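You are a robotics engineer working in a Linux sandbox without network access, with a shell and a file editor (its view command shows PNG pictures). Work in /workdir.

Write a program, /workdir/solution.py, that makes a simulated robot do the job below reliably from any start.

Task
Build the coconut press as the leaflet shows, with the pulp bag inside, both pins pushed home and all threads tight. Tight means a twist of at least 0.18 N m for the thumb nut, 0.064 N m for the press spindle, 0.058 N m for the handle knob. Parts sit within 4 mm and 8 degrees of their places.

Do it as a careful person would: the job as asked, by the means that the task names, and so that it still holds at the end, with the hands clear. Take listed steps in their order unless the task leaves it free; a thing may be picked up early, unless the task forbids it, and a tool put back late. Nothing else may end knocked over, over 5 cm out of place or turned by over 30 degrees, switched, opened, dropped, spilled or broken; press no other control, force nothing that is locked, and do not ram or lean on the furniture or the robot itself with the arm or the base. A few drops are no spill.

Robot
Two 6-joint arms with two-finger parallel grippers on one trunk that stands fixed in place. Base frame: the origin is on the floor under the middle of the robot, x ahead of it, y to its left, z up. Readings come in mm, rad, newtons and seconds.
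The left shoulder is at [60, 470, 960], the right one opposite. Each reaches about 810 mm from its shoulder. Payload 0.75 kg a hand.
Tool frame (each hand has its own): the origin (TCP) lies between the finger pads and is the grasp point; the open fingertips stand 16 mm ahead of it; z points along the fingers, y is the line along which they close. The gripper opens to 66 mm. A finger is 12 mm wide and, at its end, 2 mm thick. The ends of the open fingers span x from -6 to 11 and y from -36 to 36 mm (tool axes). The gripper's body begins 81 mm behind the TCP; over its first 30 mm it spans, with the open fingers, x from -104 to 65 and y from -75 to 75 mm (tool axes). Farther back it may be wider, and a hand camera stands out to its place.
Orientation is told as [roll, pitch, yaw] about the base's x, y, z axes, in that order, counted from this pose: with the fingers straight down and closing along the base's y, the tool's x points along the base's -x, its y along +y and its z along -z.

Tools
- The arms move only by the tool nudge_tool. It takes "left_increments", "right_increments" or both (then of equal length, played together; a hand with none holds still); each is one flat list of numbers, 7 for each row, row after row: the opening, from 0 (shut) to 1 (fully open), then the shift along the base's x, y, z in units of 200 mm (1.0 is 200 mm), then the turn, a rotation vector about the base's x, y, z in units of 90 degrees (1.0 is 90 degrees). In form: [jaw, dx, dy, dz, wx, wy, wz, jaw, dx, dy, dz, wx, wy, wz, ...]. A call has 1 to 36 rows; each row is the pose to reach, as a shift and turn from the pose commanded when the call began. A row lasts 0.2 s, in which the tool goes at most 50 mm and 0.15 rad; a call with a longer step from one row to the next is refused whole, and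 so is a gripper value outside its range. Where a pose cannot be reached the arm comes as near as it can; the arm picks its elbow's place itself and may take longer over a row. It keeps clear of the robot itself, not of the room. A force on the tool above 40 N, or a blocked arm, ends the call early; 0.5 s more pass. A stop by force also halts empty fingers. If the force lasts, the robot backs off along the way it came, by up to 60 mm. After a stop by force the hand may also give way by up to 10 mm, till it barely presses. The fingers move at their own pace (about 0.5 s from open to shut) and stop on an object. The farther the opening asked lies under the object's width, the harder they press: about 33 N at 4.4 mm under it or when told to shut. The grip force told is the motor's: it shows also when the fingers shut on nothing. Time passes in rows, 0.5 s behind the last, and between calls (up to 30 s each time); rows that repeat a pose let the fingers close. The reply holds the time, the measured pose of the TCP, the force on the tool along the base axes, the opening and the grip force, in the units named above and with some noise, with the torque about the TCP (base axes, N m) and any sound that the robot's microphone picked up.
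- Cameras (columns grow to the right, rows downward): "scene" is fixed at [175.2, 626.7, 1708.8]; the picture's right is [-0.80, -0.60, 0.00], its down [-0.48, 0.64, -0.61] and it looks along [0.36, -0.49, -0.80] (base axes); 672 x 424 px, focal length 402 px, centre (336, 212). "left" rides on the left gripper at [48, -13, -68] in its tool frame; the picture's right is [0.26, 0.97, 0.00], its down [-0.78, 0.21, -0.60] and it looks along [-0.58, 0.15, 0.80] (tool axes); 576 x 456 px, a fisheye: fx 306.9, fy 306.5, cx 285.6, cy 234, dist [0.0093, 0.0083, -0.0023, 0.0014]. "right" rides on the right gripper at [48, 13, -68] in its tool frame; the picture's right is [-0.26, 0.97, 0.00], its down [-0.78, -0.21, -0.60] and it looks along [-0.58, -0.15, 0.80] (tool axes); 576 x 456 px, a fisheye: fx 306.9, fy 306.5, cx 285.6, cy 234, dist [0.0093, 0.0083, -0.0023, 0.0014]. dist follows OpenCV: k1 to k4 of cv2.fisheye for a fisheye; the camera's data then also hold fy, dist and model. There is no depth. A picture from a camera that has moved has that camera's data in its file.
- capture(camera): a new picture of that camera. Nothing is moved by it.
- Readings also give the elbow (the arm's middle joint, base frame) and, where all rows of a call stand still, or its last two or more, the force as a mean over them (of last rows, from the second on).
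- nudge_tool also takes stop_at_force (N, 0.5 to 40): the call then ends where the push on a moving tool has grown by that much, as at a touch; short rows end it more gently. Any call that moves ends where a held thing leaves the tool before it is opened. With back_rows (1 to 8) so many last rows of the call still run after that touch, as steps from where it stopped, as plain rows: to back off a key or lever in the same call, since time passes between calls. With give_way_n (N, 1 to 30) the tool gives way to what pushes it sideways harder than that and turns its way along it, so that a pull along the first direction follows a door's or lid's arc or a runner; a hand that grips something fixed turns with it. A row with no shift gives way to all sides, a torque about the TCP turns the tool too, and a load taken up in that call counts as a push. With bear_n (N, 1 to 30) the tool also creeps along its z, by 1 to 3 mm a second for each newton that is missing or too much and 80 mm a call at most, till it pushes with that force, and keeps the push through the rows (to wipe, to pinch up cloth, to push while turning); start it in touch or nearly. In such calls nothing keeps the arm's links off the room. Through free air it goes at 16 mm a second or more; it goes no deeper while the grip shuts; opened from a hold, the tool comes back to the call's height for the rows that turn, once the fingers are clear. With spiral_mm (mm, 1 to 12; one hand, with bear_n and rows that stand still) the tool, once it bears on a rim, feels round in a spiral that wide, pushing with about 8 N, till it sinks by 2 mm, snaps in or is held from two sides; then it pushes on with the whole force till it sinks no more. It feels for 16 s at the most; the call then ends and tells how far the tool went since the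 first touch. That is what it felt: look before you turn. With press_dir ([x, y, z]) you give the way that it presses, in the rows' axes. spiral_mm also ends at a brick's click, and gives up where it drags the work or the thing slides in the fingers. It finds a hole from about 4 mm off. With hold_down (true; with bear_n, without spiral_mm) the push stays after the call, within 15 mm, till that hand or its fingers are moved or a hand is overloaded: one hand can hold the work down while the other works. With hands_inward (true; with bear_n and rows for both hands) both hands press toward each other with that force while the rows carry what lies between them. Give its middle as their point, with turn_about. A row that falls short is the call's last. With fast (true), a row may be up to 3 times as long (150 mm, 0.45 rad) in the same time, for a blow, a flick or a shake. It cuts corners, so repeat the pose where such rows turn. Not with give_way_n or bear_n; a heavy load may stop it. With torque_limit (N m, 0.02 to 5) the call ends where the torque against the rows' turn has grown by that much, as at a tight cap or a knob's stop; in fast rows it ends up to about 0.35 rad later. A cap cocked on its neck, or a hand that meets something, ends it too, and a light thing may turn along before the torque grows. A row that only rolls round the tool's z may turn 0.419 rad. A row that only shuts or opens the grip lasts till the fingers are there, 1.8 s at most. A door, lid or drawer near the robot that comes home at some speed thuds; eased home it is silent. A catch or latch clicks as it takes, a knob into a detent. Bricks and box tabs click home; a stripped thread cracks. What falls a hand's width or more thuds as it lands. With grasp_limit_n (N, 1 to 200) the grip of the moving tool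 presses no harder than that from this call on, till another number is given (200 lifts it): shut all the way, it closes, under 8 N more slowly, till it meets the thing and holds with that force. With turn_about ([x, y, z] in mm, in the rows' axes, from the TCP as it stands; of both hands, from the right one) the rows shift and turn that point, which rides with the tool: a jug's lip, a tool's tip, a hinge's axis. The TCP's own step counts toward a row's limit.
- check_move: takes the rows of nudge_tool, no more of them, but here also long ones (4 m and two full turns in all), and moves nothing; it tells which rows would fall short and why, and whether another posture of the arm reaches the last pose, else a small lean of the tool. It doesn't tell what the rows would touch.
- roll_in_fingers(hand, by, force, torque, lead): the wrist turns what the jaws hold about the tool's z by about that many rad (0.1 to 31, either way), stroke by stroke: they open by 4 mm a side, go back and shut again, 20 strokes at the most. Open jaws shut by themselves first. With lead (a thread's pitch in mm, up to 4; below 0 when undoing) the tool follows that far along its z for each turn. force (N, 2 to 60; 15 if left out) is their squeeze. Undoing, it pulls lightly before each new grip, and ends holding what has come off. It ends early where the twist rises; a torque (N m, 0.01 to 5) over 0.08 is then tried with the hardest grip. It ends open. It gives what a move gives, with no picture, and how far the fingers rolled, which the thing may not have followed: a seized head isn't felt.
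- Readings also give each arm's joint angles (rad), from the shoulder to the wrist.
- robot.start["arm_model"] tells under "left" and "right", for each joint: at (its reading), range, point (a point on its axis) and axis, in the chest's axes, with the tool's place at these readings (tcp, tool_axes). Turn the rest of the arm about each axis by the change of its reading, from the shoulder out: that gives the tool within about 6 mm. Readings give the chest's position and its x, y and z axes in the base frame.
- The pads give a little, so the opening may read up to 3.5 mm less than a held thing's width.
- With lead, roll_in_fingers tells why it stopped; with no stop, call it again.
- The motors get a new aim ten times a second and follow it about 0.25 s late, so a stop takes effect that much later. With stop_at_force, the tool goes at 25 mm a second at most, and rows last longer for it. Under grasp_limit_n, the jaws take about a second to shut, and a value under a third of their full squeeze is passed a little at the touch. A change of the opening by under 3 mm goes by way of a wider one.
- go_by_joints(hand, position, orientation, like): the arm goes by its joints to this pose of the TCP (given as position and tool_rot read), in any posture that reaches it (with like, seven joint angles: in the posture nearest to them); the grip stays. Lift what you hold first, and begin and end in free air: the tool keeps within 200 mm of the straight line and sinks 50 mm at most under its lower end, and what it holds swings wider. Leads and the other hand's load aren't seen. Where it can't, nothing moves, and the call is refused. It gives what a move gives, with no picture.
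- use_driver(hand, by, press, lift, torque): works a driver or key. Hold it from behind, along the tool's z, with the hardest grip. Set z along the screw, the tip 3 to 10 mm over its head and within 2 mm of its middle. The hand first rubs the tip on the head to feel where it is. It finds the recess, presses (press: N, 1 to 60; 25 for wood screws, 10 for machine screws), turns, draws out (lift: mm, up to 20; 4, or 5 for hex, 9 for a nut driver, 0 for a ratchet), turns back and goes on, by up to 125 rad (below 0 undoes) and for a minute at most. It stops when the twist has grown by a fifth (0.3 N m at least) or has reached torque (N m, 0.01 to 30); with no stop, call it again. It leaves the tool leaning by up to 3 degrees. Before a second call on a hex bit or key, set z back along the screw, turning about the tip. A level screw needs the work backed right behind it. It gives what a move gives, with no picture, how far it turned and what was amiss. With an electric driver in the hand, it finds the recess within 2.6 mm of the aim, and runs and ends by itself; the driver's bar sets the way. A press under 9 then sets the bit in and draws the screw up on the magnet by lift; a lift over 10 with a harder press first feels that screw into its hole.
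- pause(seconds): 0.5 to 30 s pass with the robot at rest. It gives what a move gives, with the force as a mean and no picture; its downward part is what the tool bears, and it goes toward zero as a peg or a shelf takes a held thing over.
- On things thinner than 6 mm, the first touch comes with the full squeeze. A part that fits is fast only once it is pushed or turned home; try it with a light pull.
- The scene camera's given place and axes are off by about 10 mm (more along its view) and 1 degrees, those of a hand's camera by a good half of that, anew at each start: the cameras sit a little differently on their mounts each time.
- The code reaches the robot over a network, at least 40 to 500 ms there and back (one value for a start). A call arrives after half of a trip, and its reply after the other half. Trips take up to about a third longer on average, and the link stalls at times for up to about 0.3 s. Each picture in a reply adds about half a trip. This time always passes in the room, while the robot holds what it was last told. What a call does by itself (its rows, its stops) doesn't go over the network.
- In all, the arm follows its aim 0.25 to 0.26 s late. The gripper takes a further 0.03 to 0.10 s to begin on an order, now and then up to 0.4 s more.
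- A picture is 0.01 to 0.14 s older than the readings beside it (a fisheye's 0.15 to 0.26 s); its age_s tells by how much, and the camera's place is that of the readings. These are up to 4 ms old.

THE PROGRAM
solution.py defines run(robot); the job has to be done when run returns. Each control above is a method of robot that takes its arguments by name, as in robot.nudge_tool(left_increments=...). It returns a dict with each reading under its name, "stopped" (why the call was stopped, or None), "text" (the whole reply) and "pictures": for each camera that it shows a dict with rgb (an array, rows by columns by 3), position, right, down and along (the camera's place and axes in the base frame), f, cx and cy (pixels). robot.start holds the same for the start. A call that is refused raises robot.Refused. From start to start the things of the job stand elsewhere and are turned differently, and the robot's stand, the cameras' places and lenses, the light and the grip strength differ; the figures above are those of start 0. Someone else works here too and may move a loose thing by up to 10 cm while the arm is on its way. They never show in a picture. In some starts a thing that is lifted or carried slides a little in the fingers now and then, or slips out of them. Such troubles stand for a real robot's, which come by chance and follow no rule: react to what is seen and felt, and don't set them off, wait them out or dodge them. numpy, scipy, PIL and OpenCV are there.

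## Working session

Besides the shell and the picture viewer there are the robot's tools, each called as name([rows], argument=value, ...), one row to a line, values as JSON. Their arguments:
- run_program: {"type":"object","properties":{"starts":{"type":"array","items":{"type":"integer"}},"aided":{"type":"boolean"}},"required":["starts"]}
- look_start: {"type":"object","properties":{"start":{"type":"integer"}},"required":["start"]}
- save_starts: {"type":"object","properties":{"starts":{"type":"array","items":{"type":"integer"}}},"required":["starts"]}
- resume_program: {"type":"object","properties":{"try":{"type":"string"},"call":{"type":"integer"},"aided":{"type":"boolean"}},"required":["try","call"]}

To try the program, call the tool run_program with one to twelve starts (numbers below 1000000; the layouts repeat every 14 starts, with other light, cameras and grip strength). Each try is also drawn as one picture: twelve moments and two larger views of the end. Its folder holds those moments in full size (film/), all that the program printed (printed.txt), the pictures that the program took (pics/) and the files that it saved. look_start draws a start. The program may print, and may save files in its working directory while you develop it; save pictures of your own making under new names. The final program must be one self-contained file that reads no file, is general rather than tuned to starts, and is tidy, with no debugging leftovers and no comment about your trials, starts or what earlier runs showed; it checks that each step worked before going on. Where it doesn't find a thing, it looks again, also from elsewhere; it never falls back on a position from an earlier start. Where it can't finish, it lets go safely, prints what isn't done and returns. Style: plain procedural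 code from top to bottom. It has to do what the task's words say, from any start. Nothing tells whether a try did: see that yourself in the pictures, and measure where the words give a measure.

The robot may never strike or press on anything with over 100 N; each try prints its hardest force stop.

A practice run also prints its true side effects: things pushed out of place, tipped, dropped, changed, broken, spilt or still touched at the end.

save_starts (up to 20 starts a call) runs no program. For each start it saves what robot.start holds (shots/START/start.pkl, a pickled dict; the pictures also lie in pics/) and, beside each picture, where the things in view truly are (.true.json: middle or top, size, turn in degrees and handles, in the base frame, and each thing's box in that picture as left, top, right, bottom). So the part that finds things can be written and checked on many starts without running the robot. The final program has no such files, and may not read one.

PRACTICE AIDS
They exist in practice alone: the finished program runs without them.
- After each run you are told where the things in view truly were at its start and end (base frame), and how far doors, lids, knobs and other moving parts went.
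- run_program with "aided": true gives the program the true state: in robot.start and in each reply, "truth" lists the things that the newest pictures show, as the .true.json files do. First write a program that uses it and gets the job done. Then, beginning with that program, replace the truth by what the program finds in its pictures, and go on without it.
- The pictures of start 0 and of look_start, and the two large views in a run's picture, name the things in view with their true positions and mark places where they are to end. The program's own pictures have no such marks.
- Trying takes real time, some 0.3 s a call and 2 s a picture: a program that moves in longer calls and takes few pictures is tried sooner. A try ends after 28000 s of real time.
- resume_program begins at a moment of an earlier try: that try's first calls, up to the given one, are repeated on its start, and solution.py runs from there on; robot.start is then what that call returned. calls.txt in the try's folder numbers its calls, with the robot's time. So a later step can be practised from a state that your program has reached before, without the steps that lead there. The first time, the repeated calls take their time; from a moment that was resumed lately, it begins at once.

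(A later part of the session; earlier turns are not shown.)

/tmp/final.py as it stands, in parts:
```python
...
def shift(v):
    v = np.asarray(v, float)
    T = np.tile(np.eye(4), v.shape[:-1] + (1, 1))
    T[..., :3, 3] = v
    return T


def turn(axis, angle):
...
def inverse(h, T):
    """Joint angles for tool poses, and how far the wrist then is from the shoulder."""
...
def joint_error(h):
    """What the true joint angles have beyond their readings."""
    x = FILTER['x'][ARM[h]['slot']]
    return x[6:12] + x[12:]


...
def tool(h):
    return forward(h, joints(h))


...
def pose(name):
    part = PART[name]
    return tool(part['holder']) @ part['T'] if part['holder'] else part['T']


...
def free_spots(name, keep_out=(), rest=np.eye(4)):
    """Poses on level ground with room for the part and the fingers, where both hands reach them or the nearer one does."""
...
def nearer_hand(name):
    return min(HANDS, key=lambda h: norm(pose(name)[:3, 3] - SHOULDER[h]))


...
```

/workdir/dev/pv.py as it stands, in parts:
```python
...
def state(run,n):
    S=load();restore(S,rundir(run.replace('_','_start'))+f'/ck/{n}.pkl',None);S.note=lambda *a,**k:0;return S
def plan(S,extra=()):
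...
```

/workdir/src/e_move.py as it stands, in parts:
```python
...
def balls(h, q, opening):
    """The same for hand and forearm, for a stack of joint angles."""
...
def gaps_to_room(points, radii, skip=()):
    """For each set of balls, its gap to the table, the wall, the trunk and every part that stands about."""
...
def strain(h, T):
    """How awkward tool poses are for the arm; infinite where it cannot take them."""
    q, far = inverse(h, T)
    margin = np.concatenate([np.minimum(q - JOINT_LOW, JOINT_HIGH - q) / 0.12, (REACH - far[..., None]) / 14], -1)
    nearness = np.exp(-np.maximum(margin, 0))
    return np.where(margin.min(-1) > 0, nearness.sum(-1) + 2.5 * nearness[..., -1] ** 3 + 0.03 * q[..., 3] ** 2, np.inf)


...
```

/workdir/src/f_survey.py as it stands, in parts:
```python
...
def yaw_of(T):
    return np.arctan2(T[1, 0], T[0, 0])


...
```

run_program(starts=[50,57,69,68,53,65], aided=true)

```text
start 50: the program ran to its end; ended at 4137 s after 1819 calls; force stops 1, the hardest at 40 N; side effects: none; picture: runs/032_start50/film.png
truly, at the start (base frame, mm): press base middle [491.0, 23.0, 775.0], turned -179.0 degrees; square column middle [576.0, -292.0, 839.0], turned -90.0 degrees; locking pin middle [401.0, -262.0, 766.0], turned -90.0 degrees; thick washer middle [390.0, -197.0, 753.0], turned 106.0 degrees; square column middle [576.0, -362.0, 839.0], turned -90.0 degrees; locking pin middle [401.0, -318.0, 766.0], turned -90.0 degrees; thick washer middle [546.0, -128.0, 753.0], turned -147.0 degrees; milk cup middle [384.0, 306.0, 766.0], turned -90.0 degrees; little sieve middle [331.0, 92.0, 752.0], turned -3.0 degrees; spouted pan middle [575.0, 449.0, 759.0], turned 124.0 degrees; drain dish middle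 [604.0, 244.0, 763.0], turned -90.0 degrees; perforated barrel middle [478.0, 238.0, 785.0], turned -90.0 degrees; pulp bag middle [353.0, -395.0, 777.0], turned 31.0 degrees; pressure disc middle [396.0, 441.0, 770.0], turned -54.0 degrees; cross bar middle [719.0, -266.0, 754.0], turned -65.0 degrees; turning handle middle [682.0, -101.0, 746.0], turned 6.0 degrees
truly, at the end (base frame, mm): press base middle [435.0, 1.0, 775.0], turned 170.0 degrees; square column middle [336.0, -15.0, 849.0], turned 168.0 degrees; locking pin middle [338.0, -5.0, 786.0], turned 176.0 degrees; thick washer middle [523.0, -48.0, 919.0], turned -177.0 degrees; square column middle [523.0, -47.0, 849.0], turned -12.0 degrees; locking pin middle [525.0, -38.0, 786.0], turned -26.0 degrees; thick washer middle [336.0, -15.0, 919.0], turned -135.0 degrees; milk cup middle [446.0, 62.0, 767.0], turned -19.0 degrees; little sieve middle [447.0, 64.0, 783.0], turned -88.0 degrees; spouted pan middle [432.0, -17.0, 813.0], turned 170.0 degrees; drain dish middle [429.0, -30.0, 821.0], turned -97.0 degrees; perforated barrel middle [430.0, -30.0, 847.0], turned -160.0 degrees; pulp bag middle [429.0, -30.0, 839.0], turned -53.0 degrees; pressure disc middle [431.0, -30.0, 872.0], turned 161.0 degrees; cross bar middle [430.0, -31.0, 907.0], turned 170.0 degrees; turning handle middle [430.0, -31.0, 961.0], turned 18.0 degrees

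start 57: the program ran to its end; ended at 1780 s after 826 calls; force stops 2, the hardest at 40 N; side effects: pr bar is still touched; picture: runs/032_start57/film.png
truly, at the start (base frame, mm): press base middle [516.0, 42.0, 775.0], turned -90.0 degrees; square column middle [576.0, -292.0, 839.0], turned -90.0 degrees; locking pin middle [401.0, -262.0, 766.0], turned -90.0 degrees; thick washer middle [373.0, -406.0, 750.0], turned -167.0 degrees; square column middle [576.0, -362.0, 839.0], turned -90.0 degrees; locking pin middle [401.0, -318.0, 766.0], turned -90.0 degrees; thick washer middle [387.0, -299.0, 753.0], turned -89.0 degrees; milk cup middle [369.0, 61.0, 756.0], turned -83.0 degrees; little sieve middle [451.0, 500.0, 752.0], turned -160.0 degrees; spouted pan middle [601.0, 409.0, 759.0], turned -106.0 degrees; drain dish middle [604.0, 244.0, 763.0], turned -90.0 degrees; perforated barrel middle [349.0, 245.0, 785.0], turned -161.0 degrees; pulp bag middle [335.0, -128.0, 776.0], turned 160.0 degrees; pressure disc middle [339.0, 385.0, 769.0], turned 7.0 degrees; cross bar middle [680.0, -151.0, 755.0], turned -85.0 degrees; turning handle middle [311.0, -288.0, 746.0], turned 86.0 degrees
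truly, at the end (base frame, mm): press base middle [403.0, 36.0, 775.0], turned -87.0 degrees; square column middle [432.0, 132.0, 849.0], turned -87.0 degrees; locking pin middle [423.0, 132.0, 786.0], turned -83.0 degrees; square column middle [443.0, -56.0, 850.0], turned -87.0 degrees; locking pin middle [432.0, -58.0, 786.0], turned -88.0 degrees; thick washer middle [380.0, -297.0, 757.0], turned -90.0 degrees; milk cup middle [341.0, 33.0, 767.0], turned -20.0 degrees; little sieve middle [341.0, 32.0, 783.0], turned -37.0 degrees; spouted pan middle [423.0, 38.0, 813.0], turned -89.0 degrees; drain dish middle [436.0, 38.0, 821.0], turned -119.0 degrees; perforated barrel middle [437.0, 39.0, 847.0], turned -6.0 degrees; pulp bag middle [438.0, 40.0, 839.0], turned 62.0 degrees; pressure disc middle [437.0, 38.0, 872.0], turned -156.0 degrees; cross bar middle [441.0, 38.0, 945.0], turned -88.0 degrees; turning handle middle [311.0, -288.0, 746.0], turned 86.0 degrees; thumb nut middle [438.0, -498.0, 747.0], turned 95.0 degrees
Stopped: there is no place to lay down the bar. Not done: bar, washer 1, washer 2, nut 1, nut 2, spindle, handle, knob.
The hands are not clear: there is no place to lay down the bar.

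start 69: the program ran to its end; ended at 3446 s after 1639 calls; force stops 0; side effects: none; picture: runs/032_start69/film.png
truly, at the start (base frame, mm): press base middle [519.0, -39.0, 775.0], turned 0.0 degrees; square column middle [526.0, -342.0, 839.0], turned -90.0 degrees; locking pin middle [351.0, -312.0, 766.0], turned -90.0 degrees; square column middle [526.0, -412.0, 839.0], turned -90.0 degrees; locking pin middle [351.0, -368.0, 766.0], turned -90.0 degrees; thick washer middle [450.0, -584.0, 743.0], turned 170.0 degrees; milk cup middle [306.0, 266.0, 766.0], turned -83.0 degrees; little sieve middle [310.0, 71.0, 752.0], turned 44.0 degrees; spouted pan middle [554.0, 371.0, 759.0], turned 103.0 degrees; drain dish middle [554.0, 194.0, 763.0], turned -90.0 degrees; perforated barrel middle [428.0, 188.0, 785.0], turned -90.0 degrees; pulp bag middle [348.0, -224.0, 777.0], turned -90.0 degrees; pressure disc middle [298.0, 368.0, 770.0], turned 150.0 degrees; cross bar middle [672.0, -274.0, 749.0], turned 104.0 degrees; turning handle middle [602.0, -459.0, 754.0], turned 7.0 degrees; thumb nut middle [305.0, -54.0, 747.0], turned -119.0 degrees
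truly, at the end (base frame, mm): press base middle [391.0, -56.0, 775.0], turned -3.0 degrees; square column middle [298.0, -18.0, 849.0], turned 174.0 degrees; locking pin middle [297.0, -28.0, 786.0], turned -2.0 degrees; thick washer middle [298.0, -18.0, 919.0], turned -17.0 degrees; square column middle [488.0, -28.0, 849.0], turned 174.0 degrees; locking pin middle [487.0, -38.0, 786.0], turned -2.0 degrees; thick washer middle [488.0, -28.0, 919.0], turned -66.0 degrees; milk cup middle [388.0, -118.0, 767.0], turned 33.0 degrees; little sieve middle [388.0, -116.0, 783.0], turned 56.0 degrees; spouted pan middle [391.0, -36.0, 813.0], turned -2.0 degrees; drain dish middle [392.0, -24.0, 821.0], turned -107.0 degrees; perforated barrel middle [392.0, -23.0, 847.0], turned -34.0 degrees; pulp bag middle [394.0, -23.0, 839.0], turned 8.0 degrees; pressure disc middle [392.0, -24.0, 872.0], turned 27.0 degrees; cross bar middle [393.0, -23.0, 907.0], turned -3.0 degrees; turning handle middle [393.0, -23.0, 961.0], turned 98.0 degrees

start 68: the program ran to its end; ended at 2111 s after 1071 calls; force stops 0; side effects: none; picture: runs/032_start68/film.png
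truly, at the start (base frame, mm): press base middle [461.0, -22.0, 775.0], turned -90.0 degrees; square column middle [526.0, -342.0, 839.0], turned -90.0 degrees; locking pin middle [351.0, -312.0, 766.0], turned -90.0 degrees; thick washer middle [484.0, -521.0, 743.0], turned -70.0 degrees; square column middle [526.0, -412.0, 839.0], turned -90.0 degrees; locking pin middle [351.0, -368.0, 766.0], turned -90.0 degrees; thick washer middle [427.0, -513.0, 743.0], turned -23.0 degrees; milk cup middle [300.0, 245.0, 766.0], turned -178.0 degrees; little sieve middle [352.0, 447.0, 752.0], turned -10.0 degrees; spouted pan middle [522.0, 413.0, 758.0], turned -106.0 degrees; drain dish middle [566.0, 205.0, 763.0], turned -83.0 degrees; perforated barrel middle [428.0, 188.0, 785.0], turned -90.0 degrees; pulp bag middle [323.0, -481.0, 773.0], turned -51.0 degrees; pressure disc middle [294.0, 71.0, 760.0], turned -75.0 degrees; cross bar middle [591.0, -312.0, 767.0], turned -90.0 degrees; turning handle middle [685.0, -260.0, 746.0], turned 50.0 degrees
truly, at the end (base frame, mm): press base middle [373.0, -38.0, 775.0], turned -91.0 degrees; square column middle [408.0, 56.0, 849.0], turned 86.0 degrees; locking pin middle [398.0, 57.0, 786.0], turned -91.0 degrees; square column middle [403.0, -133.0, 849.0], turned -92.0 degrees; locking pin middle [394.0, -133.0, 786.0], turned -88.0 degrees; milk cup middle [311.0, -37.0, 767.0], turned 135.0 degrees; little sieve middle [311.0, -37.0, 783.0], turned -118.0 degrees; spouted pan middle [393.0, -40.0, 813.0], turned -89.0 degrees; drain dish middle [408.0, -41.0, 821.0], turned -24.0 degrees; perforated barrel middle [407.0, -39.0, 847.0], turned -44.0 degrees; pulp bag middle [408.0, -42.0, 839.0], turned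 141.0 degrees; pressure disc middle [406.0, -40.0, 872.0], turned 108.0 degrees; cross bar middle [406.0, -38.0, 907.0], turned -91.0 degrees; turning handle middle [685.0, -260.0, 746.0], turned 50.0 degrees; thumb nut middle [408.0, 56.0, 929.0], turned 103.0 degrees; thumb nut middle [403.0, -133.0, 929.0], turned 23.0 degrees
Stopped: no hand can take the spindle to its place. Not done: spindle, handle, knob.

start 53: the program ran to its end; ended at 4394 s after 2019 calls; force stops 1, the hardest at 40 N; side effects: none; picture: runs/032_start53/film.png
truly, at the start (base frame, mm): press base middle [603.0, 29.0, 775.0], turned -13.0 degrees; square column middle [626.0, -292.0, 839.0], turned -90.0 degrees; locking pin middle [451.0, -262.0, 766.0], turned -90.0 degrees; thick washer middle [544.0, -147.0, 753.0], turned -13.0 degrees; square column middle [626.0, -362.0, 839.0], turned -90.0 degrees; locking pin middle [451.0, -318.0, 766.0], turned -90.0 degrees; thick washer middle [717.0, -474.0, 743.0], turned -19.0 degrees; milk cup middle [379.0, 408.0, 762.0], turned -23.0 degrees; little sieve middle [409.0, 203.0, 762.0], turned 110.0 degrees; spouted pan middle [650.0, 472.0, 757.0], turned -75.0 degrees; drain dish middle [654.0, 244.0, 763.0], turned -90.0 degrees; perforated barrel middle [535.0, 261.0, 785.0], turned -174.0 degrees; pulp bag middle [420.0, -166.0, 777.0], turned 15.0 degrees; pressure disc middle [494.0, 493.0, 765.0], turned -118.0 degrees; cross bar middle [691.0, -262.0, 767.0], turned -90.0 degrees; turning handle middle [458.0, -461.0, 746.0], turned -68.0 degrees
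truly, at the end (base frame, mm): press base middle [473.0, 14.0, 775.0], turned 13.0 degrees; square column middle [559.0, 67.0, 849.0], turned 11.0 degrees; locking pin middle [561.0, 56.0, 786.0], turned 12.0 degrees; thick washer middle [559.0, 67.0, 919.0], turned 28.0 degrees; square column middle [374.0, 25.0, 849.0], turned 11.0 degrees; locking pin middle [376.0, 15.0, 786.0], turned 8.0 degrees; milk cup middle [486.0, -48.0, 767.0], turned 22.0 degrees; little sieve middle [486.0, -49.0, 783.0], turned 2.0 degrees; spouted pan middle [467.0, 32.0, 813.0], turned 11.0 degrees; drain dish middle [465.0, 46.0, 821.0], turned -122.0 degrees; perforated barrel middle [467.0, 45.0, 847.0], turned -177.0 degrees; pulp bag middle [466.0, 46.0, 839.0], turned -64.0 degrees; pressure disc middle [465.0, 46.0, 872.0], turned 152.0 degrees; cross bar middle [467.0, 45.0, 907.0], turned -167.0 degrees; turning handle middle [467.0, 46.0, 961.0], turned 57.0 degrees; thumb nut middle [559.0, 67.0, 929.0], turned -77.0 degrees

start 65: the program ran to its end; ended at 3152 s after 1650 calls; force stops 11, the hardest at 40 N; side effects: none; picture: runs/032_start65/film.png
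truly, at the start (base frame, mm): press base middle [505.0, 53.0, 775.0], turned 3.0 degrees; square column middle [576.0, -292.0, 839.0], turned -90.0 degrees; locking pin middle [401.0, -262.0, 766.0], turned -90.0 degrees; thick washer middle [614.0, -345.0, 753.0], turned -163.0 degrees; square column middle [576.0, -362.0, 839.0], turned -90.0 degrees; locking pin middle [401.0, -318.0, 766.0], turned -90.0 degrees; thick washer middle [543.0, -130.0, 753.0], turned -179.0 degrees; milk cup middle [354.0, 299.0, 766.0], turned -129.0 degrees; little sieve middle [336.0, 146.0, 752.0], turned 168.0 degrees; spouted pan middle [570.0, 442.0, 759.0], turned 24.0 degrees; drain dish middle [604.0, 244.0, 763.0], turned -90.0 degrees; perforated barrel middle [478.0, 238.0, 785.0], turned -90.0 degrees; pulp bag middle [398.0, -174.0, 777.0], turned -90.0 degrees; pressure disc middle [352.0, 457.0, 769.0], turned 161.0 degrees; cross bar middle [672.0, -178.0, 763.0], turned 169.0 degrees; turning handle middle [511.0, -327.0, 764.0], turned -90.0 degrees
truly, at the end (base frame, mm): press base middle [452.0, 5.0, 775.0], turned 11.0 degrees; square column middle [540.0, 55.0, 849.0], turned 8.0 degrees; square column middle [353.0, 20.0, 849.0], turned -171.0 degrees; locking pin middle [355.0, 10.0, 786.0], turned 11.0 degrees; thick washer middle [540.0, 55.0, 919.0], turned 149.0 degrees; milk cup middle [464.0, -57.0, 767.0], turned -87.0 degrees; little sieve middle [465.0, -56.0, 783.0], turned -167.0 degrees; spouted pan middle [448.0, 24.0, 813.0], turned 12.0 degrees; drain dish middle [445.0, 37.0, 821.0], turned -120.0 degrees; perforated barrel middle [446.0, 38.0, 847.0], turned -46.0 degrees; pulp bag middle [447.0, 37.0, 839.0], turned -170.0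 degrees; pressure disc middle [445.0, 37.0, 872.0], turned -24.0 degrees; cross bar middle [447.0, 38.0, 907.0], turned -169.0 degrees; turning handle middle [447.0, 38.0, 961.0], turned -109.0 degrees; thumb nut middle [353.0, 20.0, 929.0], turned 49.0 degrees; thumb nut middle [540.0, 55.0, 929.0], turned 178.0 degrees
```

```bash
cd /workdir/dev; cp -r ../src src032; ./R 032 3000
```

```text
== 032_start50
<87 clear sieve> <134 LOCATE base 0.71 [451.6 15.9 740.7] 1.00> !148 <166 LOCATE base 0.69 [436.7 0. 740.9] 1.00> column1@215(1.6,-0.9,0) column2@258 pin1@314 pin2@360 <364 FAILED the cup is not where it was> <375 LOCATE cup 0.55 [400.7 362.8 747.3] 1.00> cup@399 sieve@429 pan@463 dish@493 barrel@534 bag@585 disc@638 <638 DRAW bar 2.86 [-94.3 0. 18. ] [-69.3 -40. -0. ]> <653 LOCATE bar 0.79 [ 691.8 -295.8 740.4] 1.00> <653 DRAW bar 0.95 [-94.3 0. 18. ] [ -0. -80. -0.]> <669 LOCATE bar 0.80 [ 694. -367.3 740.6] 1.00> <669 DRAW bar 0.83 [-94.3 0. 18. ] [-69.3 -40. -0. ]> <684 LOCATE bar 0.83 [ 680.5 -413.7 741. ] 1.00> bar@719 washer1@749 washer2@785 nut1@817(2.6,9.3,2) <1230 TIGHT nut 1 True 1.32 0.28 0.00 -1.11> nut2@1272(0.8,6.2,1) <1377 TIGHT nut 2 True 1.18 -0.83 0.01 -0.64> spindle@1413(1.1,14.4,1) <1561 TIGHT spindle True 0.67 -0.27 0.01 -0.19> handle@1611 knob@1650(1.2,4.9,2) <1818 TIGHT knob True 0.52 -0.52 0.02 -0.53>
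== 032_start53
<115 LOCATE base 0.69 [568.9 19.8 741.3] 1.00> <144 LOCATE base 0.63 [528.1 16.9 741.3] 1.00> <170 LOCATE base 0.77 [483.8 13.6 741. ] 1.00> ~column1@233(0.7,-1.5,0) column2@279 pin1@325 pin2@368 cup@425(1.6,0.0,1) sieve@453 pan@515(0.9,2.7,2) dish@542 barrel@572 ~~!636 bag@642 !664s <665 FAILED the disc slipped out of the fingers> <676 LOCATE disc 0.69 [450.7 501.8 741.1] 1.00> disc@733 <733 DRAW bar 0.79 [-94.3 0. 18. ] [-40. -69.3 -0. ]> <748 LOCATE bar 0.88 [ 692. -335.1 758.9] 1.00> ~bar@803 ~washer1@840 washer2@876(1.7,-0.9,0) nut1@906(0.9,7.9,0) <1239 TIGHT nut 1 True 1.02 0.30 0.01 -0.87> nut2@1269(0.4,8.0,1) <1398 TIGHT nut 2 True 0.78 -0.51 0.01 -0.44> spindle@1428(0.5,15.2,0) <1600 TIGHT spindle True 0.79 -0.70 0.01 -0.60> !1620s <1621 FAILED the handle slipped out of the fingers> <1633 LOCATE handle 0.73 [ 464.2 -191.4 751.3] 1.00> handle@1679 ~~~~<1721 FAILED the knob does not go in> ~~~~<1760 FAILED the knob does not go in> ~~~~<1790 FAILED the knob does not go in> ~~~~<1826 FAILED the knob does not go in> ~<1845 SWIVEL knob 0.78> ~knob@1856(0.6,4.9,2) <2018 TIGHT knob True 0.42 0.01 0.02 -0.18>
== 032_start57
<87 STOCK bar 0.39> <97 LOCATE bar 0.83 [ 680.7 -156.2 747.1] 0.91> <97 clear cup> <117 clear nut 1> <166 LOCATE base 0.57 [485.9 42. 741. ] 1.00> <193 LOCATE base 0.64 [432.2 21. 740.4] 1.00> <216 LOCATE base 0.64 [408.8 33.2 740.7] 1.00> column1@279 column2@323 pin1@370(0.7,2.4,3) pin2@414 cup@441 sieve@469 pan@500 dish@529(0.6,1.7,0) barrel@567 ~~~~bag@640(2.6,2.1,2) disc@695 <695 DRAW bar 1.52 [-94.3 0. 18. ] [-40. -69.3 -0. ]> <711 LOCATE bar 0.70 [ 677.3 -188.8 741.7] 1.00> <711 DRAW bar 1.45 [-94.3 0. 18. ] [ 40. -69.3 0. ]> <727 LOCATE bar 0.77 [ 696.9 -252.5 741.7] 1.00> <727 DRAW bar 2.05 [-94.3 0. 18. ] [ 40. -69.3 0. ]> <742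 LOCATE bar 0.67 [ 727.9 -313. 742.5] 1.00> <742 DRAW bar 1.99 [-94.3 0. 18. ] [-69.3 -40. -0. ]> <758 LOCATE bar 0.80 [ 703.3 -348.8 741.4] 1.00> !773 ~~~~!821 <822 FAILED the bar does not go in> <824 FAILED there is no place to lay down the bar> <826 FAILED there is no place to lay down the bar> <826 FAILED there is no place to lay down the bar> <826 FAILED there is no place to lay down the bar> <826 FAILED there is no place to lay down the bar> <826 FAILED there is no place to lay down the bar> <826 FAILED there is no place to lay down the bar> <826 FAILED there is no place to lay down the bar> <826 FAILED there is no place to lay down the bar> <826 FAILED there is no place to lay down the bar> <826 FAILED there is no place to lay down the bar> <826 FAILED there is no place to lay down the bar> <826 FAILED there is no place to lay down the bar> <826 FAILED there is no place to lay down the bar> <826 FAILED there is no place to lay down the bar>
== 032_start65
<87 clear nut 1> <110 clear knob> <160 LOCATE base 0.68 [468.6 46.1 740.7] 1.00> !168 !170 !172 !174 !176 <192 LOCATE base 0.69 [467.3 40.6 741.2] 1.00> !200 !202 !204 !206 !208 <224 LOCATE base 0.71 [447.6 13.6 740.8] 1.00> column1@295 column2@344 pin1@394(1.9,-1.0,0) pin2@435 cup@471(2.2,1.3,0) sieve@516 pan@549(0.6,1.7,1) dish@574 barrel@607(2.2,1.4,0) bag@673(2.0,-0.7,3) disc@719 <719 DRAW bar 0.40 [94.3 0. 18. ] [-35. 0. 0.]> <735 LOCATE bar 0.96 [ 646.4 -157.5 750.7] 1.00> bar@793 <816 FAILED the fingers missed the washer 1> <828 LOCATE washer 1 0.88 [ 545.9 -122.4 750.5] 1.00> washer1@860 washer2@895(0.8,-2.3,0) ~nut1@928(1.0,6.3,1) <1118 TIGHT nut 1 True 2.42 -0.33 0.01 -0.32> nut2@1154(0.9,7.8,1) <1242 TIGHT nut 2 True 0.45 -1.09 0.02 -0.24> spindle@1274(0.9,15.0,1) <1389 TIGHT spindle True 0.19 -1.76 0.00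 -0.19> handle@1435 ~knob@1469(1.1,7.0,1) <1649 TIGHT knob True 0.94 -1.95 0.04 -0.26>
== 032_start68
<87 clear disc> <129 LOCATE base 0.64 [428.5 -33.8 741.1] 1.00> <157 LOCATE base 0.65 [382.8 -28.5 740.9] 1.00> <179 LOCATE base 0.67 [372.3 -37.8 740.9] 1.00> column1@230(0.5,-1.8,0) column2@274(0.8,-1.6,0) pin1@316 pin2@371 cup@404 sieve@438 pan@475(1.5,2.9,3) dish@513 ~barrel@562(1.7,1.5,0) bag@630(2.4,0.1,2) disc@684 bar@737 washer1@768(1.1,-1.5,0) washer2@806 nut1@845(0.3,6.3,0) <939 TIGHT nut 1 True 1.04 -0.79 0.02 -0.34> ~nut2@969(0.7,8.5,1) <1065 TIGHT nut 2 True 0.34 -0.57 0.02 -0.29> <1065 FAILED no hand can take the spindle to its place> <1067 FAILED no hand can take the spindle to its place> <1069 FAILED no hand can take the spindle to its place> <1069 FAILED no hand can take the spindle to its place> <1069 FAILED no hand can take the spindle to its place> <1069 FAILED no hand can take the spindle to its place> <1069 FAILED no hand can take the spindle to its place> <1069 FAILED no hand can take the spindle to its place>
== 032_start69
<87 STOCK washer 2 0.21> <87 clear sieve> <105 clear nut 1> <152 LOCATE base 0.71 [474.4 -49.2 741.3] 1.00> <178 LOCATE base 0.67 [421.4 -58.8 741.1] 1.00> <204 LOCATE base 0.73 [393. -56.4 740.9] 1.00> column1@254 column2@295 pin1@340 pin2@388 cup@438(1.6,0.6,0) sieve@468(2.1,-0.1,0) !481s <482 FAILED the pan slipped out of the fingers> <494 LOCATE pan 0.66 [513.6 362.8 752.9] 1.00> pan@532(2.1,0.4,1) !543s <544 FAILED the dish slipped out of the fingers> <556 LOCATE dish 0.65 [556.9 203. 751.1] 1.00> dish@583 <586 FAILED the barrel is not where it was> <600 LOCATE barrel 0.76 [430.1 285.9 750.7] 1.00> barrel@630 bag@683 disc@722 <722 DRAW bar 1.05 [-94.3 0. 18. ] [-69.3 -40. -0. ]> <737 LOCATE bar 0.81 [ 655.6 -304.7 740.8] 1.00>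 ~~~~<781 FAILED the bar does not go in> bar@812(1.3,-1.5,0) washer1@851 <851 clear handle> <932 LOCATE washer 2 0.60 [ 634.4 -461.1 740.5] 1.00> washer2@963(1.6,-0.8,1) ~~~~<997 FAILED the nut 1 does not go in> nut1@1025(0.2,7.0,0) <1174 TIGHT nut 1 True 0.37 0.28 0.01 -0.28> nut2@1204(2.1,5.3,2) <1283 TIGHT nut 2 True 0.39 -0.20 0.03 -0.29> spindle@1313(0.2,14.7,1) <1415 TIGHT spindle True 0.30 0.14 0.01 -0.12> handle@1454 knob@1479(0.1,6.1,0) <1638 TIGHT knob True 0.92 -0.77 0.07 -0.31>
```

```bash
cd /workdir/runs; python - <<'E'
import os,glob
for d in sorted(glob.glob('032_*'))+['030_start36','030_start46','030_start42']:
    t0=os.path.getmtime(d+'/n0');o=[]
    for l in open(d+'/log.txt'):
        if 'CHECKPOINT' in l:
            w=l.split();tag=''.join(w[3:-2])
            if tag in('drag','column1','cup','bar','washer1','screwnut1','nut2','spindle','screwspindle','handle','screwknob','end'): o.append('%s %s/%s/%dm'%(tag,w[0],w[1],(os.path.getmtime(f'{d}/ck/{w[0]}.pkl')-t0)/60))
    print(d,*o,sep='  ')
E
ps aux --sort=-%cpu | head -5 | cut -c1-200; uptime
```

```text
032_start50  drag 87/203/7m  column1 166/451/11m  cup 360/905/20m  bar 638/1498/32m  washer1 719/1734/37m  screwnut1 817/1945/41m  nut2 1230/2763/60m  spindle 1377/3141/69m  screwspindle 1413/3217/71m  handle 1561/3541/81m  screwknob 1650/3730/86m  end 1819/4137/100m
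032_start53  drag 88/184/6m  column1 170/454/11m  cup 368/899/20m  bar 733/1615/35m  washer1 803/1788/39m  screwnut1 906/1991/44m  nut2 1239/2608/60m  spindle 1398/2972/69m  screwspindle 1428/3031/70m  handle 1600/3379/83m  screwknob 1856/4027/106m  end 2019/4394/122m
032_start57  drag 97/228/7m  column1 216/534/13m  cup 414/936/21m  bar 695/1472/32m  end 826/1780/39m
032_start65  drag 87/163/6m  column1 224/500/12m  cup 435/898/20m  bar 719/1387/31m  washer1 793/1531/34m  screwnut1 928/1776/40m  nut2 1118/2118/49m  spindle 1242/2398/57m  screwspindle 1274/2453/58m  handle 1389/2669/64m  screwknob 1469/2819/68m  end 1650/3152/80m
032_start68  drag 87/161/6m  column1 179/414/11m  cup 371/770/18m  bar 684/1288/29m  washer1 737/1384/31m  screwnut1 845/1554/36m  nut2 939/1775/43m  spindle 1065/2056/50m  end 1071/2111/51m
032_start69  drag 87/176/6m  column1 204/493/12m  cup 388/867/20m  bar 722/1533/34m  washer1 812/1750/39m  screwnut1 1025/2174/48m  nut2 1174/2480/57m  spindle 1283/2743/64m  screwspindle 1313/2795/65m  handle 1415/2999/70m  screwknob 1479/3119/73m  end 1639/3446/86m
030_start36  drag 118/287/11m  column1 221/519/15m  cup 423/925/24m  bar 751/1446/34m  washer1 837/1633/38m  screwnut1 947/1817/42m  end 1228/2288/53m
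030_start46  drag 87/196/9m  column1 136/372/12m  cup 350/866/21m  bar 609/1426/31m  washer1 652/1523/33m  screwnut1 745/1729/38m  end 832/1978/43m
030_start42  drag 88/168/9m  column1 341/764/19m  cup 548/1160/26m  bar 869/1742/38m  washer1 974/1972/42m  screwnut1 1155/2331/48m  end 1709/3243/68m
USER       PID %CPU %MEM    VSZ   RSS TTY      STAT START   TIME COMMAND
root      5027  0.4  0.0      0     0 ?        I    05:08   2:38 [kdamond.0]
root         1  0.3  0.3  67248 14148 ?        S<Ll 00:24   3:18 /process_api --firecracker-init --addr 0.0.0.0:2024 --max-ws-buffer-size 32768 --block-local-connections --log-vsock-port 5002 --contro
root     10485  0.0  0.0      0     0 ?        I    12:58   0:02 [kworker/0:1-events]
 15:04:28 up 14:40,  0 users,  load average: 0.00, 0.00, 0.00
```

```bash
cd /workdir/dev; ./L 032_57 758 824 | grep -v "trim\|TEXT" | cut -c1-150; cat tr.py; python tr.py 032_57 758 826 "bar|column|base" | tail -40
```

```text
758 search bar [(0.8, 703, -348, 741), (0.39, 689, -410, 740), (0.28, 724, -252, 741), (0.33, 677, -464, 741)]
758 LOCATE bar 0.80 [703.3 -348.8 741.4] 1.00
758 grasp bar [('left', inf, 71), ('right', 8.4, 29)]
758 meet 11.84 3.12 [-15. 2.2 15.3] [0.5 -0.2 -0.8] [15. 0. 10.8] [-0.3 0. -0.9]
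758 meet 11.20 5.30 [-15. 2.2 15.2] [0.4 -0.2 -0.9] [15. 0. 11.1] [-0.5 0. -0.9]
758 meet 11.00 6.45 [-15. 2.2 15.3] [0.5 -0.2 -0.8] [15. 0. 11.] [-0.4 0. -0.9]
758 grasp bar [('left', inf, 71), ('right', inf, 71)]
758 grasp bar [('left', inf, 71), ('right', inf, 71)]
758 grasp bar [('left', inf, 71), ('right', 9.3, 25)]
758 grasp bar [('left', inf, 71), ('right', 3.3, 30)]
758 grasp bar [('left', inf, 71), ('right', inf, 71)]
758 grasp bar [('left', inf, 71), ('right', 9.2, 40)]
758 grasp bar [('left', inf, 71), ('right', 9.7, 33)]
758 grasp bar [('left', inf, 71), ('right', 3.9, 35)]
758 grasp bar [('left', inf, 71), ('right', 12.9, 41)]
758 grasp bar [('left', inf, 71), ('right', 6.3, 45)]
758 grasp bar [('left', inf, 71), ('right', 10.1, 29)]
758 grasp bar [('left', inf, 71), ('right', 7.3, 36)]
758 grasp bar [('left', inf, 71), ('right', 12.5, 36)]
758 grasp bar [('left', 8.7, 45), ('right', 7.9, 45)]
758 grasp bar [('left', inf, 71), ('right', 9.2, 29)]
758 grasp bar [('left', inf, 71), ('right', 3.3, 35)]
758 grasp bar [('left', inf, 71), ('right', inf, 71)]
758 grasp bar [('left', 11.0, 41), ('right', inf, 71)]
758 grasp bar [('left', inf, 71), ('right', inf, 71)]
758 grasp bar [('left', inf, 71), ('right', inf, 71)]
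758 grasp bar [('left', inf, 71), ('right', inf, 71)]
758 grasp bar [('left', 13.7, 42), ('right', inf, 71)]
758 grasp bar [('left', inf, 71), ('right', inf, 71)]
758 grasp bar [('left', inf, 71), ('right', inf, 71)]
758 PLAN bar 8.36 pick
761 saw bar 0.99 chi 0 [0.2 1. 0.3] [0.2 0.1 0.1]
763 saw bar 0.98 chi 0 [-0.2 0.1 0.2] [0. 0.1 0.]
770 grip bar 31.90 30 [0.5 0. 0.3]
772 saw bar 0.97 chi 6 [1.1 -1.7 -4.2] [-2.1 -9. 0.9]
773 STOPPED stopped in row 5 (right hand): the force on the tool passed its limit at 40 N (the readings are from after the stop); the commanded pose i
778 saw base 0.91 chi 0 [0.2 -0.1 -0.1] [-0. -0. 0.]
778 saw bar 0.90 chi 0 [0.1 0. -0.] [0.1 -0.3 0.]
778 saw bar 0.91 chi 0 [0. 0. -0.] [0. -0.1 0.]
781 saw base 0.88 chi 0 [-0.3 0.1 -0.3] [0. 0. -0.]
781 saw bar 0.97 chi 2 [0.6 1. -1.] [0.4 -0.6 0.1]
781 saw column 1 0.77 chi 1 [0.5 -0.6 -0.2] [0.2 0.1 0.1]
781 saw column 2 0.76 chi 1 [0.3 0.3 -0.7] [0.1 0.1 0.]
784 saw base 0.42 chi 0 [0.4 0.1 0.1] [0. -0.1 -0.]
784 saw base 0.49 chi 7 [3. -1.6 0.5] [-0. -0.1 -0.4]
784 saw base 0.60 chi 2 [5.3 -1.8 0.2] [-0. -0. -0.6]
784 saw bar 0.85 chi 7 [1.6 -0.2 1.8] [0.1 0.1 0.]
784 saw column 1 0.75 chi 1 [-0.2 0. 0.] [0.1 -0.2 0.1]
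784 saw column 2 0.42 chi 1 [1. 0. 0.] [-0. 0.1 0.2]
786 saw base 0.67 chi 0 [0.3 -0.2 0.2] [-0. -0. 0.1]
786 saw base 0.67 chi 0 [0.4 -0.4 0.1] [-0. -0. 0.1]
786 saw base 0.69 chi 0 [0.6 -0.5 0.1] [-0. -0. 0.3]
786 saw bar 0.88 chi 1 [0.6 -0.3 0.2] [-0.1 0. 0.1]
786 saw column 1 0.79 chi 0 [0.1 0.1 0.1] [0. 0. 0.1]
786 saw column 2 0.48 chi 1 [0.6 0. -0.1] [-0. 0.1 0.1]
796 lined [-1.2 -1.4 -1.7 -0.4 0.3 -0.1]
797 saw base 0.58 chi 0 [0.2 -0.1 0.2] [-0. -0. 0.]
797 saw base 0.59 chi 0 [0.4 -0.3 0.1] [-0. -0. 0.]
797 saw base 0.64 chi 1 [2.5 -0.6 0.] [-0. 0. 0.6]
797 saw bar 0.83 chi 2 [0.6 0.1 0.5] [0.4 -0.2 0.]
797 saw column 1 0.66 chi 0 [-0.1 0.1 0.] [-0. -0. 0.1]
797 saw column 2 0.48 chi 1 [0.4 0. -0.] [-0. 0. 0.1]
807 lined [-1.7 -2.7 -9.6 -1.1 0.7 -0.2]
808 slide [1. -1.2 31.4] 26.34
809 wiggled [0.4 -1.4 31.5]
810 slide [1. -2.3 31.6] 24.51
812 saw base 0.37 chi 0 [0. 0.1 -0.] [0. 0. -0.]
812 saw base 0.48 chi 0 [0.2 0.3 -0.] [0. 0. -0.1]
812 saw base 0.50 chi 1 [-4.3 0.7 0.] [0. 0. 0.3]
812 saw bar 0.62 chi 7 [-0.6 1.9 -0.7] [6.1 0.1 0.2]
812 saw bar 0.75 chi 5 [-1.1 3.4 -2.4] [7. 0.1 -0.3]
814 wiggled [1.7 -1.4 32.5]
815 slide [3.9 -1.9 31.5] 25.52
816 wiggled [4.4 -2.1 31.7]
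817 slide [2.5 -0.8 31.9] 24.66
818 wiggled [3. -1.6 35.8]
819 slide [3.3 -2.3 31.8] 28.77
820 slide [3. -2. 33.8] 24.80
821 STOPPED stopped in row 7 (right hand): the force on the tool passed its limit at 40 N (the readings are from after the stop); the commanded pose i
822 FAILED the bar does not go in
824 FAILED there is no place to lay down the bar
"""tr.py run a b regex : true places at the pictures"""
from harness import *
run=sys.argv[1].replace('_','_start');a,b=int(sys.argv[2]),int(sys.argv[3]);n0=int(open(rundir(run)+'/n0').read());last=None
for n,(name,kw,r) in enumerate(calls(run,False),n0):
    if a<=n<=b and name=='capture':
        t=r['truth'];t=t.get('things',t) if isinstance(t,dict) else t
        o=['%s %s y%d t%d'%(x['name'].split()[-1],np.int32(x['centre']),x['yaw'],x['tilt']) for x in t if re.search(sys.argv[4],x['name'])]
        if o!=last: print(n,*o,sep=' | ')
        last=o
758 | base [403  36 775] y-87 t0 | column [432 132 849] y-88 t0 | column [441 -57 849] y-87 t0 | barrel [437  39 847] y-6 t0 | bar [ 701 -343  749] y-102 t0
772 | base [403  36 775] y-87 t0 | column [432 132 849] y-88 t0 | column [441 -57 849] y-87 t0 | barrel [437  39 847] y-6 t0 | bar [ 701 -344  785] y-101 t10
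778 | base [403  36 775] y-87 t0 | column [432 132 849] y-88 t0 | column [441 -57 849] y-87 t0 | barrel [437  39 847] y-6 t0 | bar [433  39 955] y-87 t0
781 | base [403  36 775] y-87 t0 | column [432 132 849] y-88 t0 | column [441 -57 849] y-87 t0 | barrel [437  39 847] y-6 t0 | bar [434  39 949] y-88 t0
784 | base [403  36 775] y-87 t0 | column [432 132 849] y-88 t0 | column [441 -57 849] y-87 t0 | barrel [437  39 847] y-6 t0 | bar [434  39 950] y-88 t0
786 | base [403  36 775] y-87 t0 | column [432 132 849] y-88 t0 | column [441 -57 849] y-87 t0 | barrel [437  39 847] y-6 t0 | bar [437  36 951] y-87 t0
797 | base [403  36 775] y-87 t0 | column [432 132 850] y-88 t0 | column [441 -57 849] y-87 t0 | barrel [437  39 847] y-6 t0 | bar [436  35 948] y-88 t1
812 | base [403  36 775] y-87 t0 | column [432 132 849] y-87 t0 | column [441 -57 850] y-88 t0 | barrel [437  39 847] y-6 t0 | bar [439  37 943] y-88 t8
```

```bash
cd /workdir/dev; ./L 032_57 772 808 "trim|TEXT" | cut -c1-150; cat cm.py; python cm.py 032_57:776:808 | cut -c1-200
```

```text
773 TEXT stopped in row 5 (right hand): the force on the tool passed its limit at 40 N (the readings are from after the stop); the commanded pose is n
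786 trim [0.7 -0.2 -1.1] [0. -10.8 -0.]
787 trim [-1.5 -1. 3.3] [0. 13.3 -0.]
788 trim [0.4 1.3 2.] [0. -0. -0.]
789 trim [-0.2 1. 3.3] [0. 0. -0.]
790 trim [0.9 1.5 3.7] [0. -0. -0.]
791 trim [0.9 1.5 1.8] [0. -0. -0.]
792 trim [0.3 0.3 -3.9] [0. -0. -0.]
793 trim [-1.6 -2.2 1.3] [0. 0. -0.]
794 trim [0.6 1.1 1.6] [0. -0. -0.]
795 trim [0.5 1.1 1.9] [0. 0. -0.]
797 trim [1.1 1.5 1.2] [-0. 21.3 0.]
798 trim [2.6 4.4 0.2] [0. -0. -0.]
799 trim [2.8 2.8 0.7] [0. -0. -0.]
800 trim [1.7 -0.1 1.] [-0. -0. -0.]
801 trim [1.7 0.7 0.9] [-0. -0. 0.]
802 trim [0.1 1.8 7.3] [-0. 0. 0.]
803 trim [0.8 3.7 13.] [0. 0. 0.]
804 trim [2.2 3.7 3.6] [0. -0. 0.]
805 trim [1.4 3.6 6.9] [0. -0. -0.]
806 trim [0.8 3. 8.4] [0. 0. -0.]
from harness import *
from scipy.spatial.transform import Rotation
def track(run):
    S=load();cmd={}
    S.FILTER.update(x=np.zeros(36))
    for h in S.HANDS: S.ARM[h]=dict(learnt=np.zeros((2,6)))
    for n,(name,kw,r) in enumerate(calls(run.replace('_','_start'),False)):
        if 'left_width' not in r or n==0: continue
        old={h:S.ARM[h].get('read') for h in S.HANDS};S.take_reply(r)
        if name=='go_by_joints':
            h=kw['hand'];T=S.shift(kw['position'])@S.turn(1,np.pi);T[:3,:3]=Rotation.from_euler('xyz',kw['orientation']).as_matrix()@T[:3,:3];cmd[h]=T;rows=[T]
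        elif name=='nudge_tool':
            h='left' if 'left_increments' in kw else 'right';R=np.reshape(kw[h+'_increments'],(-1,7))
            rows=[S.twisted(cmd[h],x[1:]*np.repeat([200,np.pi/2],3)) for x in R];cmd[h]=rows[-1]
        else: continue
        yield S,n,h,name,S.inverse(h,np.array(rows))[0],old[h],S.ARM[h]['read'],r
if __name__=='__main__':
  for arg in sys.argv[1:]:
    run,a,b=arg.split(':')
    for S,n,h,name,Q,old,q,r in track(run):
        if n>int(b): break
        if n>=int(a): print(n,h[0],len(Q),'q',np.int32(q*100),'dq',np.int32((q-old)*1e3),'push',np.int32(1e3*(Q[max(len(Q)-2,0)]-q-S.lead(h,q,0))),'rest',np.int32(1e3*(Q[-1]-q-S.lead(h,q,0))),'fr',np.int32(1e3*(S.lead(h,q,1)-S.lead(h,q,0)))[1],r[h+'_width'])
776 r 36 q [ 57  68  65  20 138 -81] dq [ 466 -315 -211 -161  390  678] push [-28  11  -4   2  -3  -4] rest [ 3 13 -1  0 -3  1] fr 21 30.2
777 r 18 q [ 88  83  60  19 134 -77] dq [307 150 -57 -14 -34  41] push [-3  9 -5  8 -8 -6] rest [ -1 -15   0   5  -6  -3] fr 22 30.2
779 r 5 q [ 87  83  62  19 132 -77] dq [ -1  -1  23   3 -22  -2] push [ -4 -34 -13   9   6  -7] rest [ -1 -10 -15   6   8  -3] fr 22 30.2
780 l 28 q [ 141   67  171 -166  141  231] dq [ 1211  1189  -373 -1622  -173  2185] push [-1 20 -9 -6 -3  5] rest [ 1  2 -2 -3  0  3] fr 18 44.9
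782 l 36 q [ 35   6 165  95 124 -78] dq [-1066  -613   -58  2614  -175 -3105] push [-11 -24 -57 -19  65  78] rest [ -3  23   8  16  -3 -18] fr 16 44.9
783 l 6 q [  37   20  182  105  106 -105] dq [  19  135  171  104 -182 -271] push [ 1 13 12  7 -6 -3] rest [-1 -3  5  5 -2  0] fr 17 44.9
785 r 5 q [ 87  84  61  20 133 -77] dq [ -8  10 -23   7  20  -4] push [-3 16 -1  2 -6  0] rest [ 0 -8  3  0 -8  2] fr 22 30.2
787 r 3 q [ 86  83  62  20 131 -77] dq [  0   0  17  -1 -24   0] push [ -2 -27  -5   1   4   2] rest [  0  -6 -13   1   4   2] fr 22 30.2
788 r 3 q [ 86  83  62  20 133 -77] dq [ 0 -1 -5  0 18  1] push [  1 -30  -5   1  -1   0] rest [ 0 -6  0  1 -1  0] fr 22 29.9
789 r 3 q [ 86  83  62  20 132 -77] dq [ 0  0  4  0 -6  0] push [  2  -6 -15   2   5   0] rest [ 0 -6 -9  2  5  0] fr 22 29.9
790 r 3 q [ 86  83  62  20 133 -77] dq [0 0 1 0 3 0] push [  3 -32 -11   1   1   1] rest [ 0 -6 -5  1  1  1] fr 22 29.9
791 r 3 q [ 86  83  62  20 133 -77] dq [ 0  0 -7  0  6  0] push [  0  -7 -10   1  -4   1] rest [ 0 -7  0  1 -4  1] fr 22 29.9
792 r 3 q [ 87  84  60  20 134 -77] dq [  0   1 -19  -1   9   0] push [  2  14   0   3 -14   0] rest [ -1  -5  12   3 -14   0] fr 22 29.9
793 r 3 q [ 87  84  60  20 132 -77] dq [  0   7   6   2 -20  -2] push [ -1  16 -16   0   6   3] rest [-1 -8 -9  0  6  3] fr 22 29.9
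794 r 3 q [ 86  83  62  20 133 -77] dq [  0 -10  17  -1   5   3] push [  0 -34  -1   1   1   0] rest [  0   0 -11   1   1   0] fr 22 29.9
795 r 3 q [ 86  83  63  20 132 -77] dq [ 0 -4  9  0 -8 -2] push [  0   1 -24   1   9   2] rest [  0   1 -14   1   9   2] fr 22 29.9
796 r 3 q [ 86  83  63  20 132 -77] dq [0 0 0 1 4 0] push [  0  -1 -16   0   4   2] rest [ 0 -1 -5  0  4  2] fr 22 29.9
798 r 3 q [ 86  83  62  19 135 -77] dq [  0   2 -12  -4  24   3] push [  0  27 -29   4   1   0] rest [ 0  0 -7  4  1  0] fr 22 29.9
799 r 3 q [ 87  84  61  19 135 -77] dq [  2   7 -11   0   3   0] push [  0  30 -24   5  -2  -1] rest [-2 -4 -5  5 -2 -1] fr 22 29.9
800 r 3 q [ 87  84  60  20 134 -77] dq [ 0  6 -9  6 -6  0] push [ -1  33 -21   0   4  -1] rest [-1 -6 -4  0  4 -1] fr 22 29.9
801 r 3 q [ 86  84  60  20 135 -78] dq [-2  0  0  3  2 -7] push [ -2  34 -14  -4   1   5] rest [ 0 -4 -5 -4  1  5] fr 22 29.9
802 r 3 q [ 86  85  60  20 134 -78] dq [-1  8  2 -3 -3  1] push [ -2  30 -21  -1   5   4] rest [  0 -12  -9  -1   5   4] fr 22 29.9
803 r 3 q [ 86  85  62  20 134 -77] dq [ 0 -1 19 -3 -7  2] push [  2 -29 -38   2  12   2] rest [  0  -7 -25   2  12   2] fr 22 29.9
804 r 3 q [ 86  84  61  20 135 -77] dq [  1 -12  -5   0  10   0] push [  3 -27 -23   1   2   1] rest [ 0  1 -4  1  2  1] fr 22 29.9
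805 r 3 q [ 86  85  61  19 135 -77] dq [ 0  9 -8 -3  3  0] push [  3  29 -29   4   0   1] rest [  0 -10  -5   4   0   1] fr 22 29.9
806 r 3 q [ 86  85  61  19 134 -77] dq [  0   0   7  -2 -10   4] push [  4  -7 -41   6   9  -3] rest [  0  -7 -19   6   9  -3] fr 22 29.9
807 r 3 q [ 86  84  62  19 134 -77] dq [ 0  0  5  2  0 -2] push [  5 -30 -36   4   9   0] rest [  0  -6 -14   4   9   0] fr 22 29.9
808 r 8 q [ 86  83  66  20 128 -78] dq [ -1 -15  44   9 -61 -13] push [  0 -25   7   2  -4  -8] rest [ 0 -1  3  0 -2 -5] fr 22 29.9
```

```bash
cd /workdir/dev; python - <<'E'
from pv import *
np.set_printoptions(precision=2)
S=state('032_57',826);h='right';print(S.PART['bar']['T'],S.pose('bar'),S.inverse(h,S.tool(h)),S.joint_error(h))
sp=S.free_spots('bar');print(len(sp),S.nearer_hand('bar'))
for T in sp:
    t=T@S.turn(2,np.array([0,np.pi]))@S.inv(S.PART['bar']['T']);t=S.shift(S.UP)@t
    print(T[:3,3],int(S.yaw_of(T)/S.DEG),S.strain(h,t),S.gaps_to_room(*S.balls(h,S.inverse(h,t)[0],38),('bar',)).min(0))
S2=state('032_68',1065)
cv2.imwrite('/workdir/pics/a.png',np.hstack([plan(S,[('bar',T) for T in sp]),plan(S2)]))
E
```

```text
[[-0.96 -0.02 -0.29 10.32]
 [ 0.    1.   -0.08  0.57]
 [ 0.3  -0.08 -0.95 29.21]
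 [ 0.    0.    0.    1.  ]] [[ -0.03  -1.    -0.04 449.18]
 [  1.    -0.02  -0.06  35.45]
 [  0.06  -0.05   1.   936.79]
 [  0.     0.     0.     1.  ]] (array([ 0.87,  0.88,  0.52,  0.14,  1.38, -0.74]), np.float64(597.7576919881652)) [-0.02 -0.01  0.01  0.03 -0.02  0.  ]
12 left
[660.   0. 740.] 0 [inf inf] [0.62 2.75]
[440. 500. 740.] 0 [inf inf] [ 3.8  12.21]
[656.   0. 740.] 29 [inf inf] [12.79  1.93]
[468. 380. 750.] 29 [inf inf] [ 6.07 -4.49]
[616.  -4. 740.] 59 [inf inf] [  6.25 -18.78]
[432. 344. 750.] 59 [inf inf] [ 9.16 -4.93]
[564.   0. 740.] 90 [inf inf] [ -6.21 -20.93]
[420. 328. 750.] 90 [inf inf] [ 9.46 -8.34]
[616.   0. 740.] 119 [inf inf] [ -0.63 -16.45]
[432. 348. 750.] 119 [inf inf] [12.35 -8.05]
[652.   0. 740.] 150 [inf inf] [-22.32  -8.  ]
[468. 380. 750.] 150 [inf inf] [ 0.32 -5.74]
```

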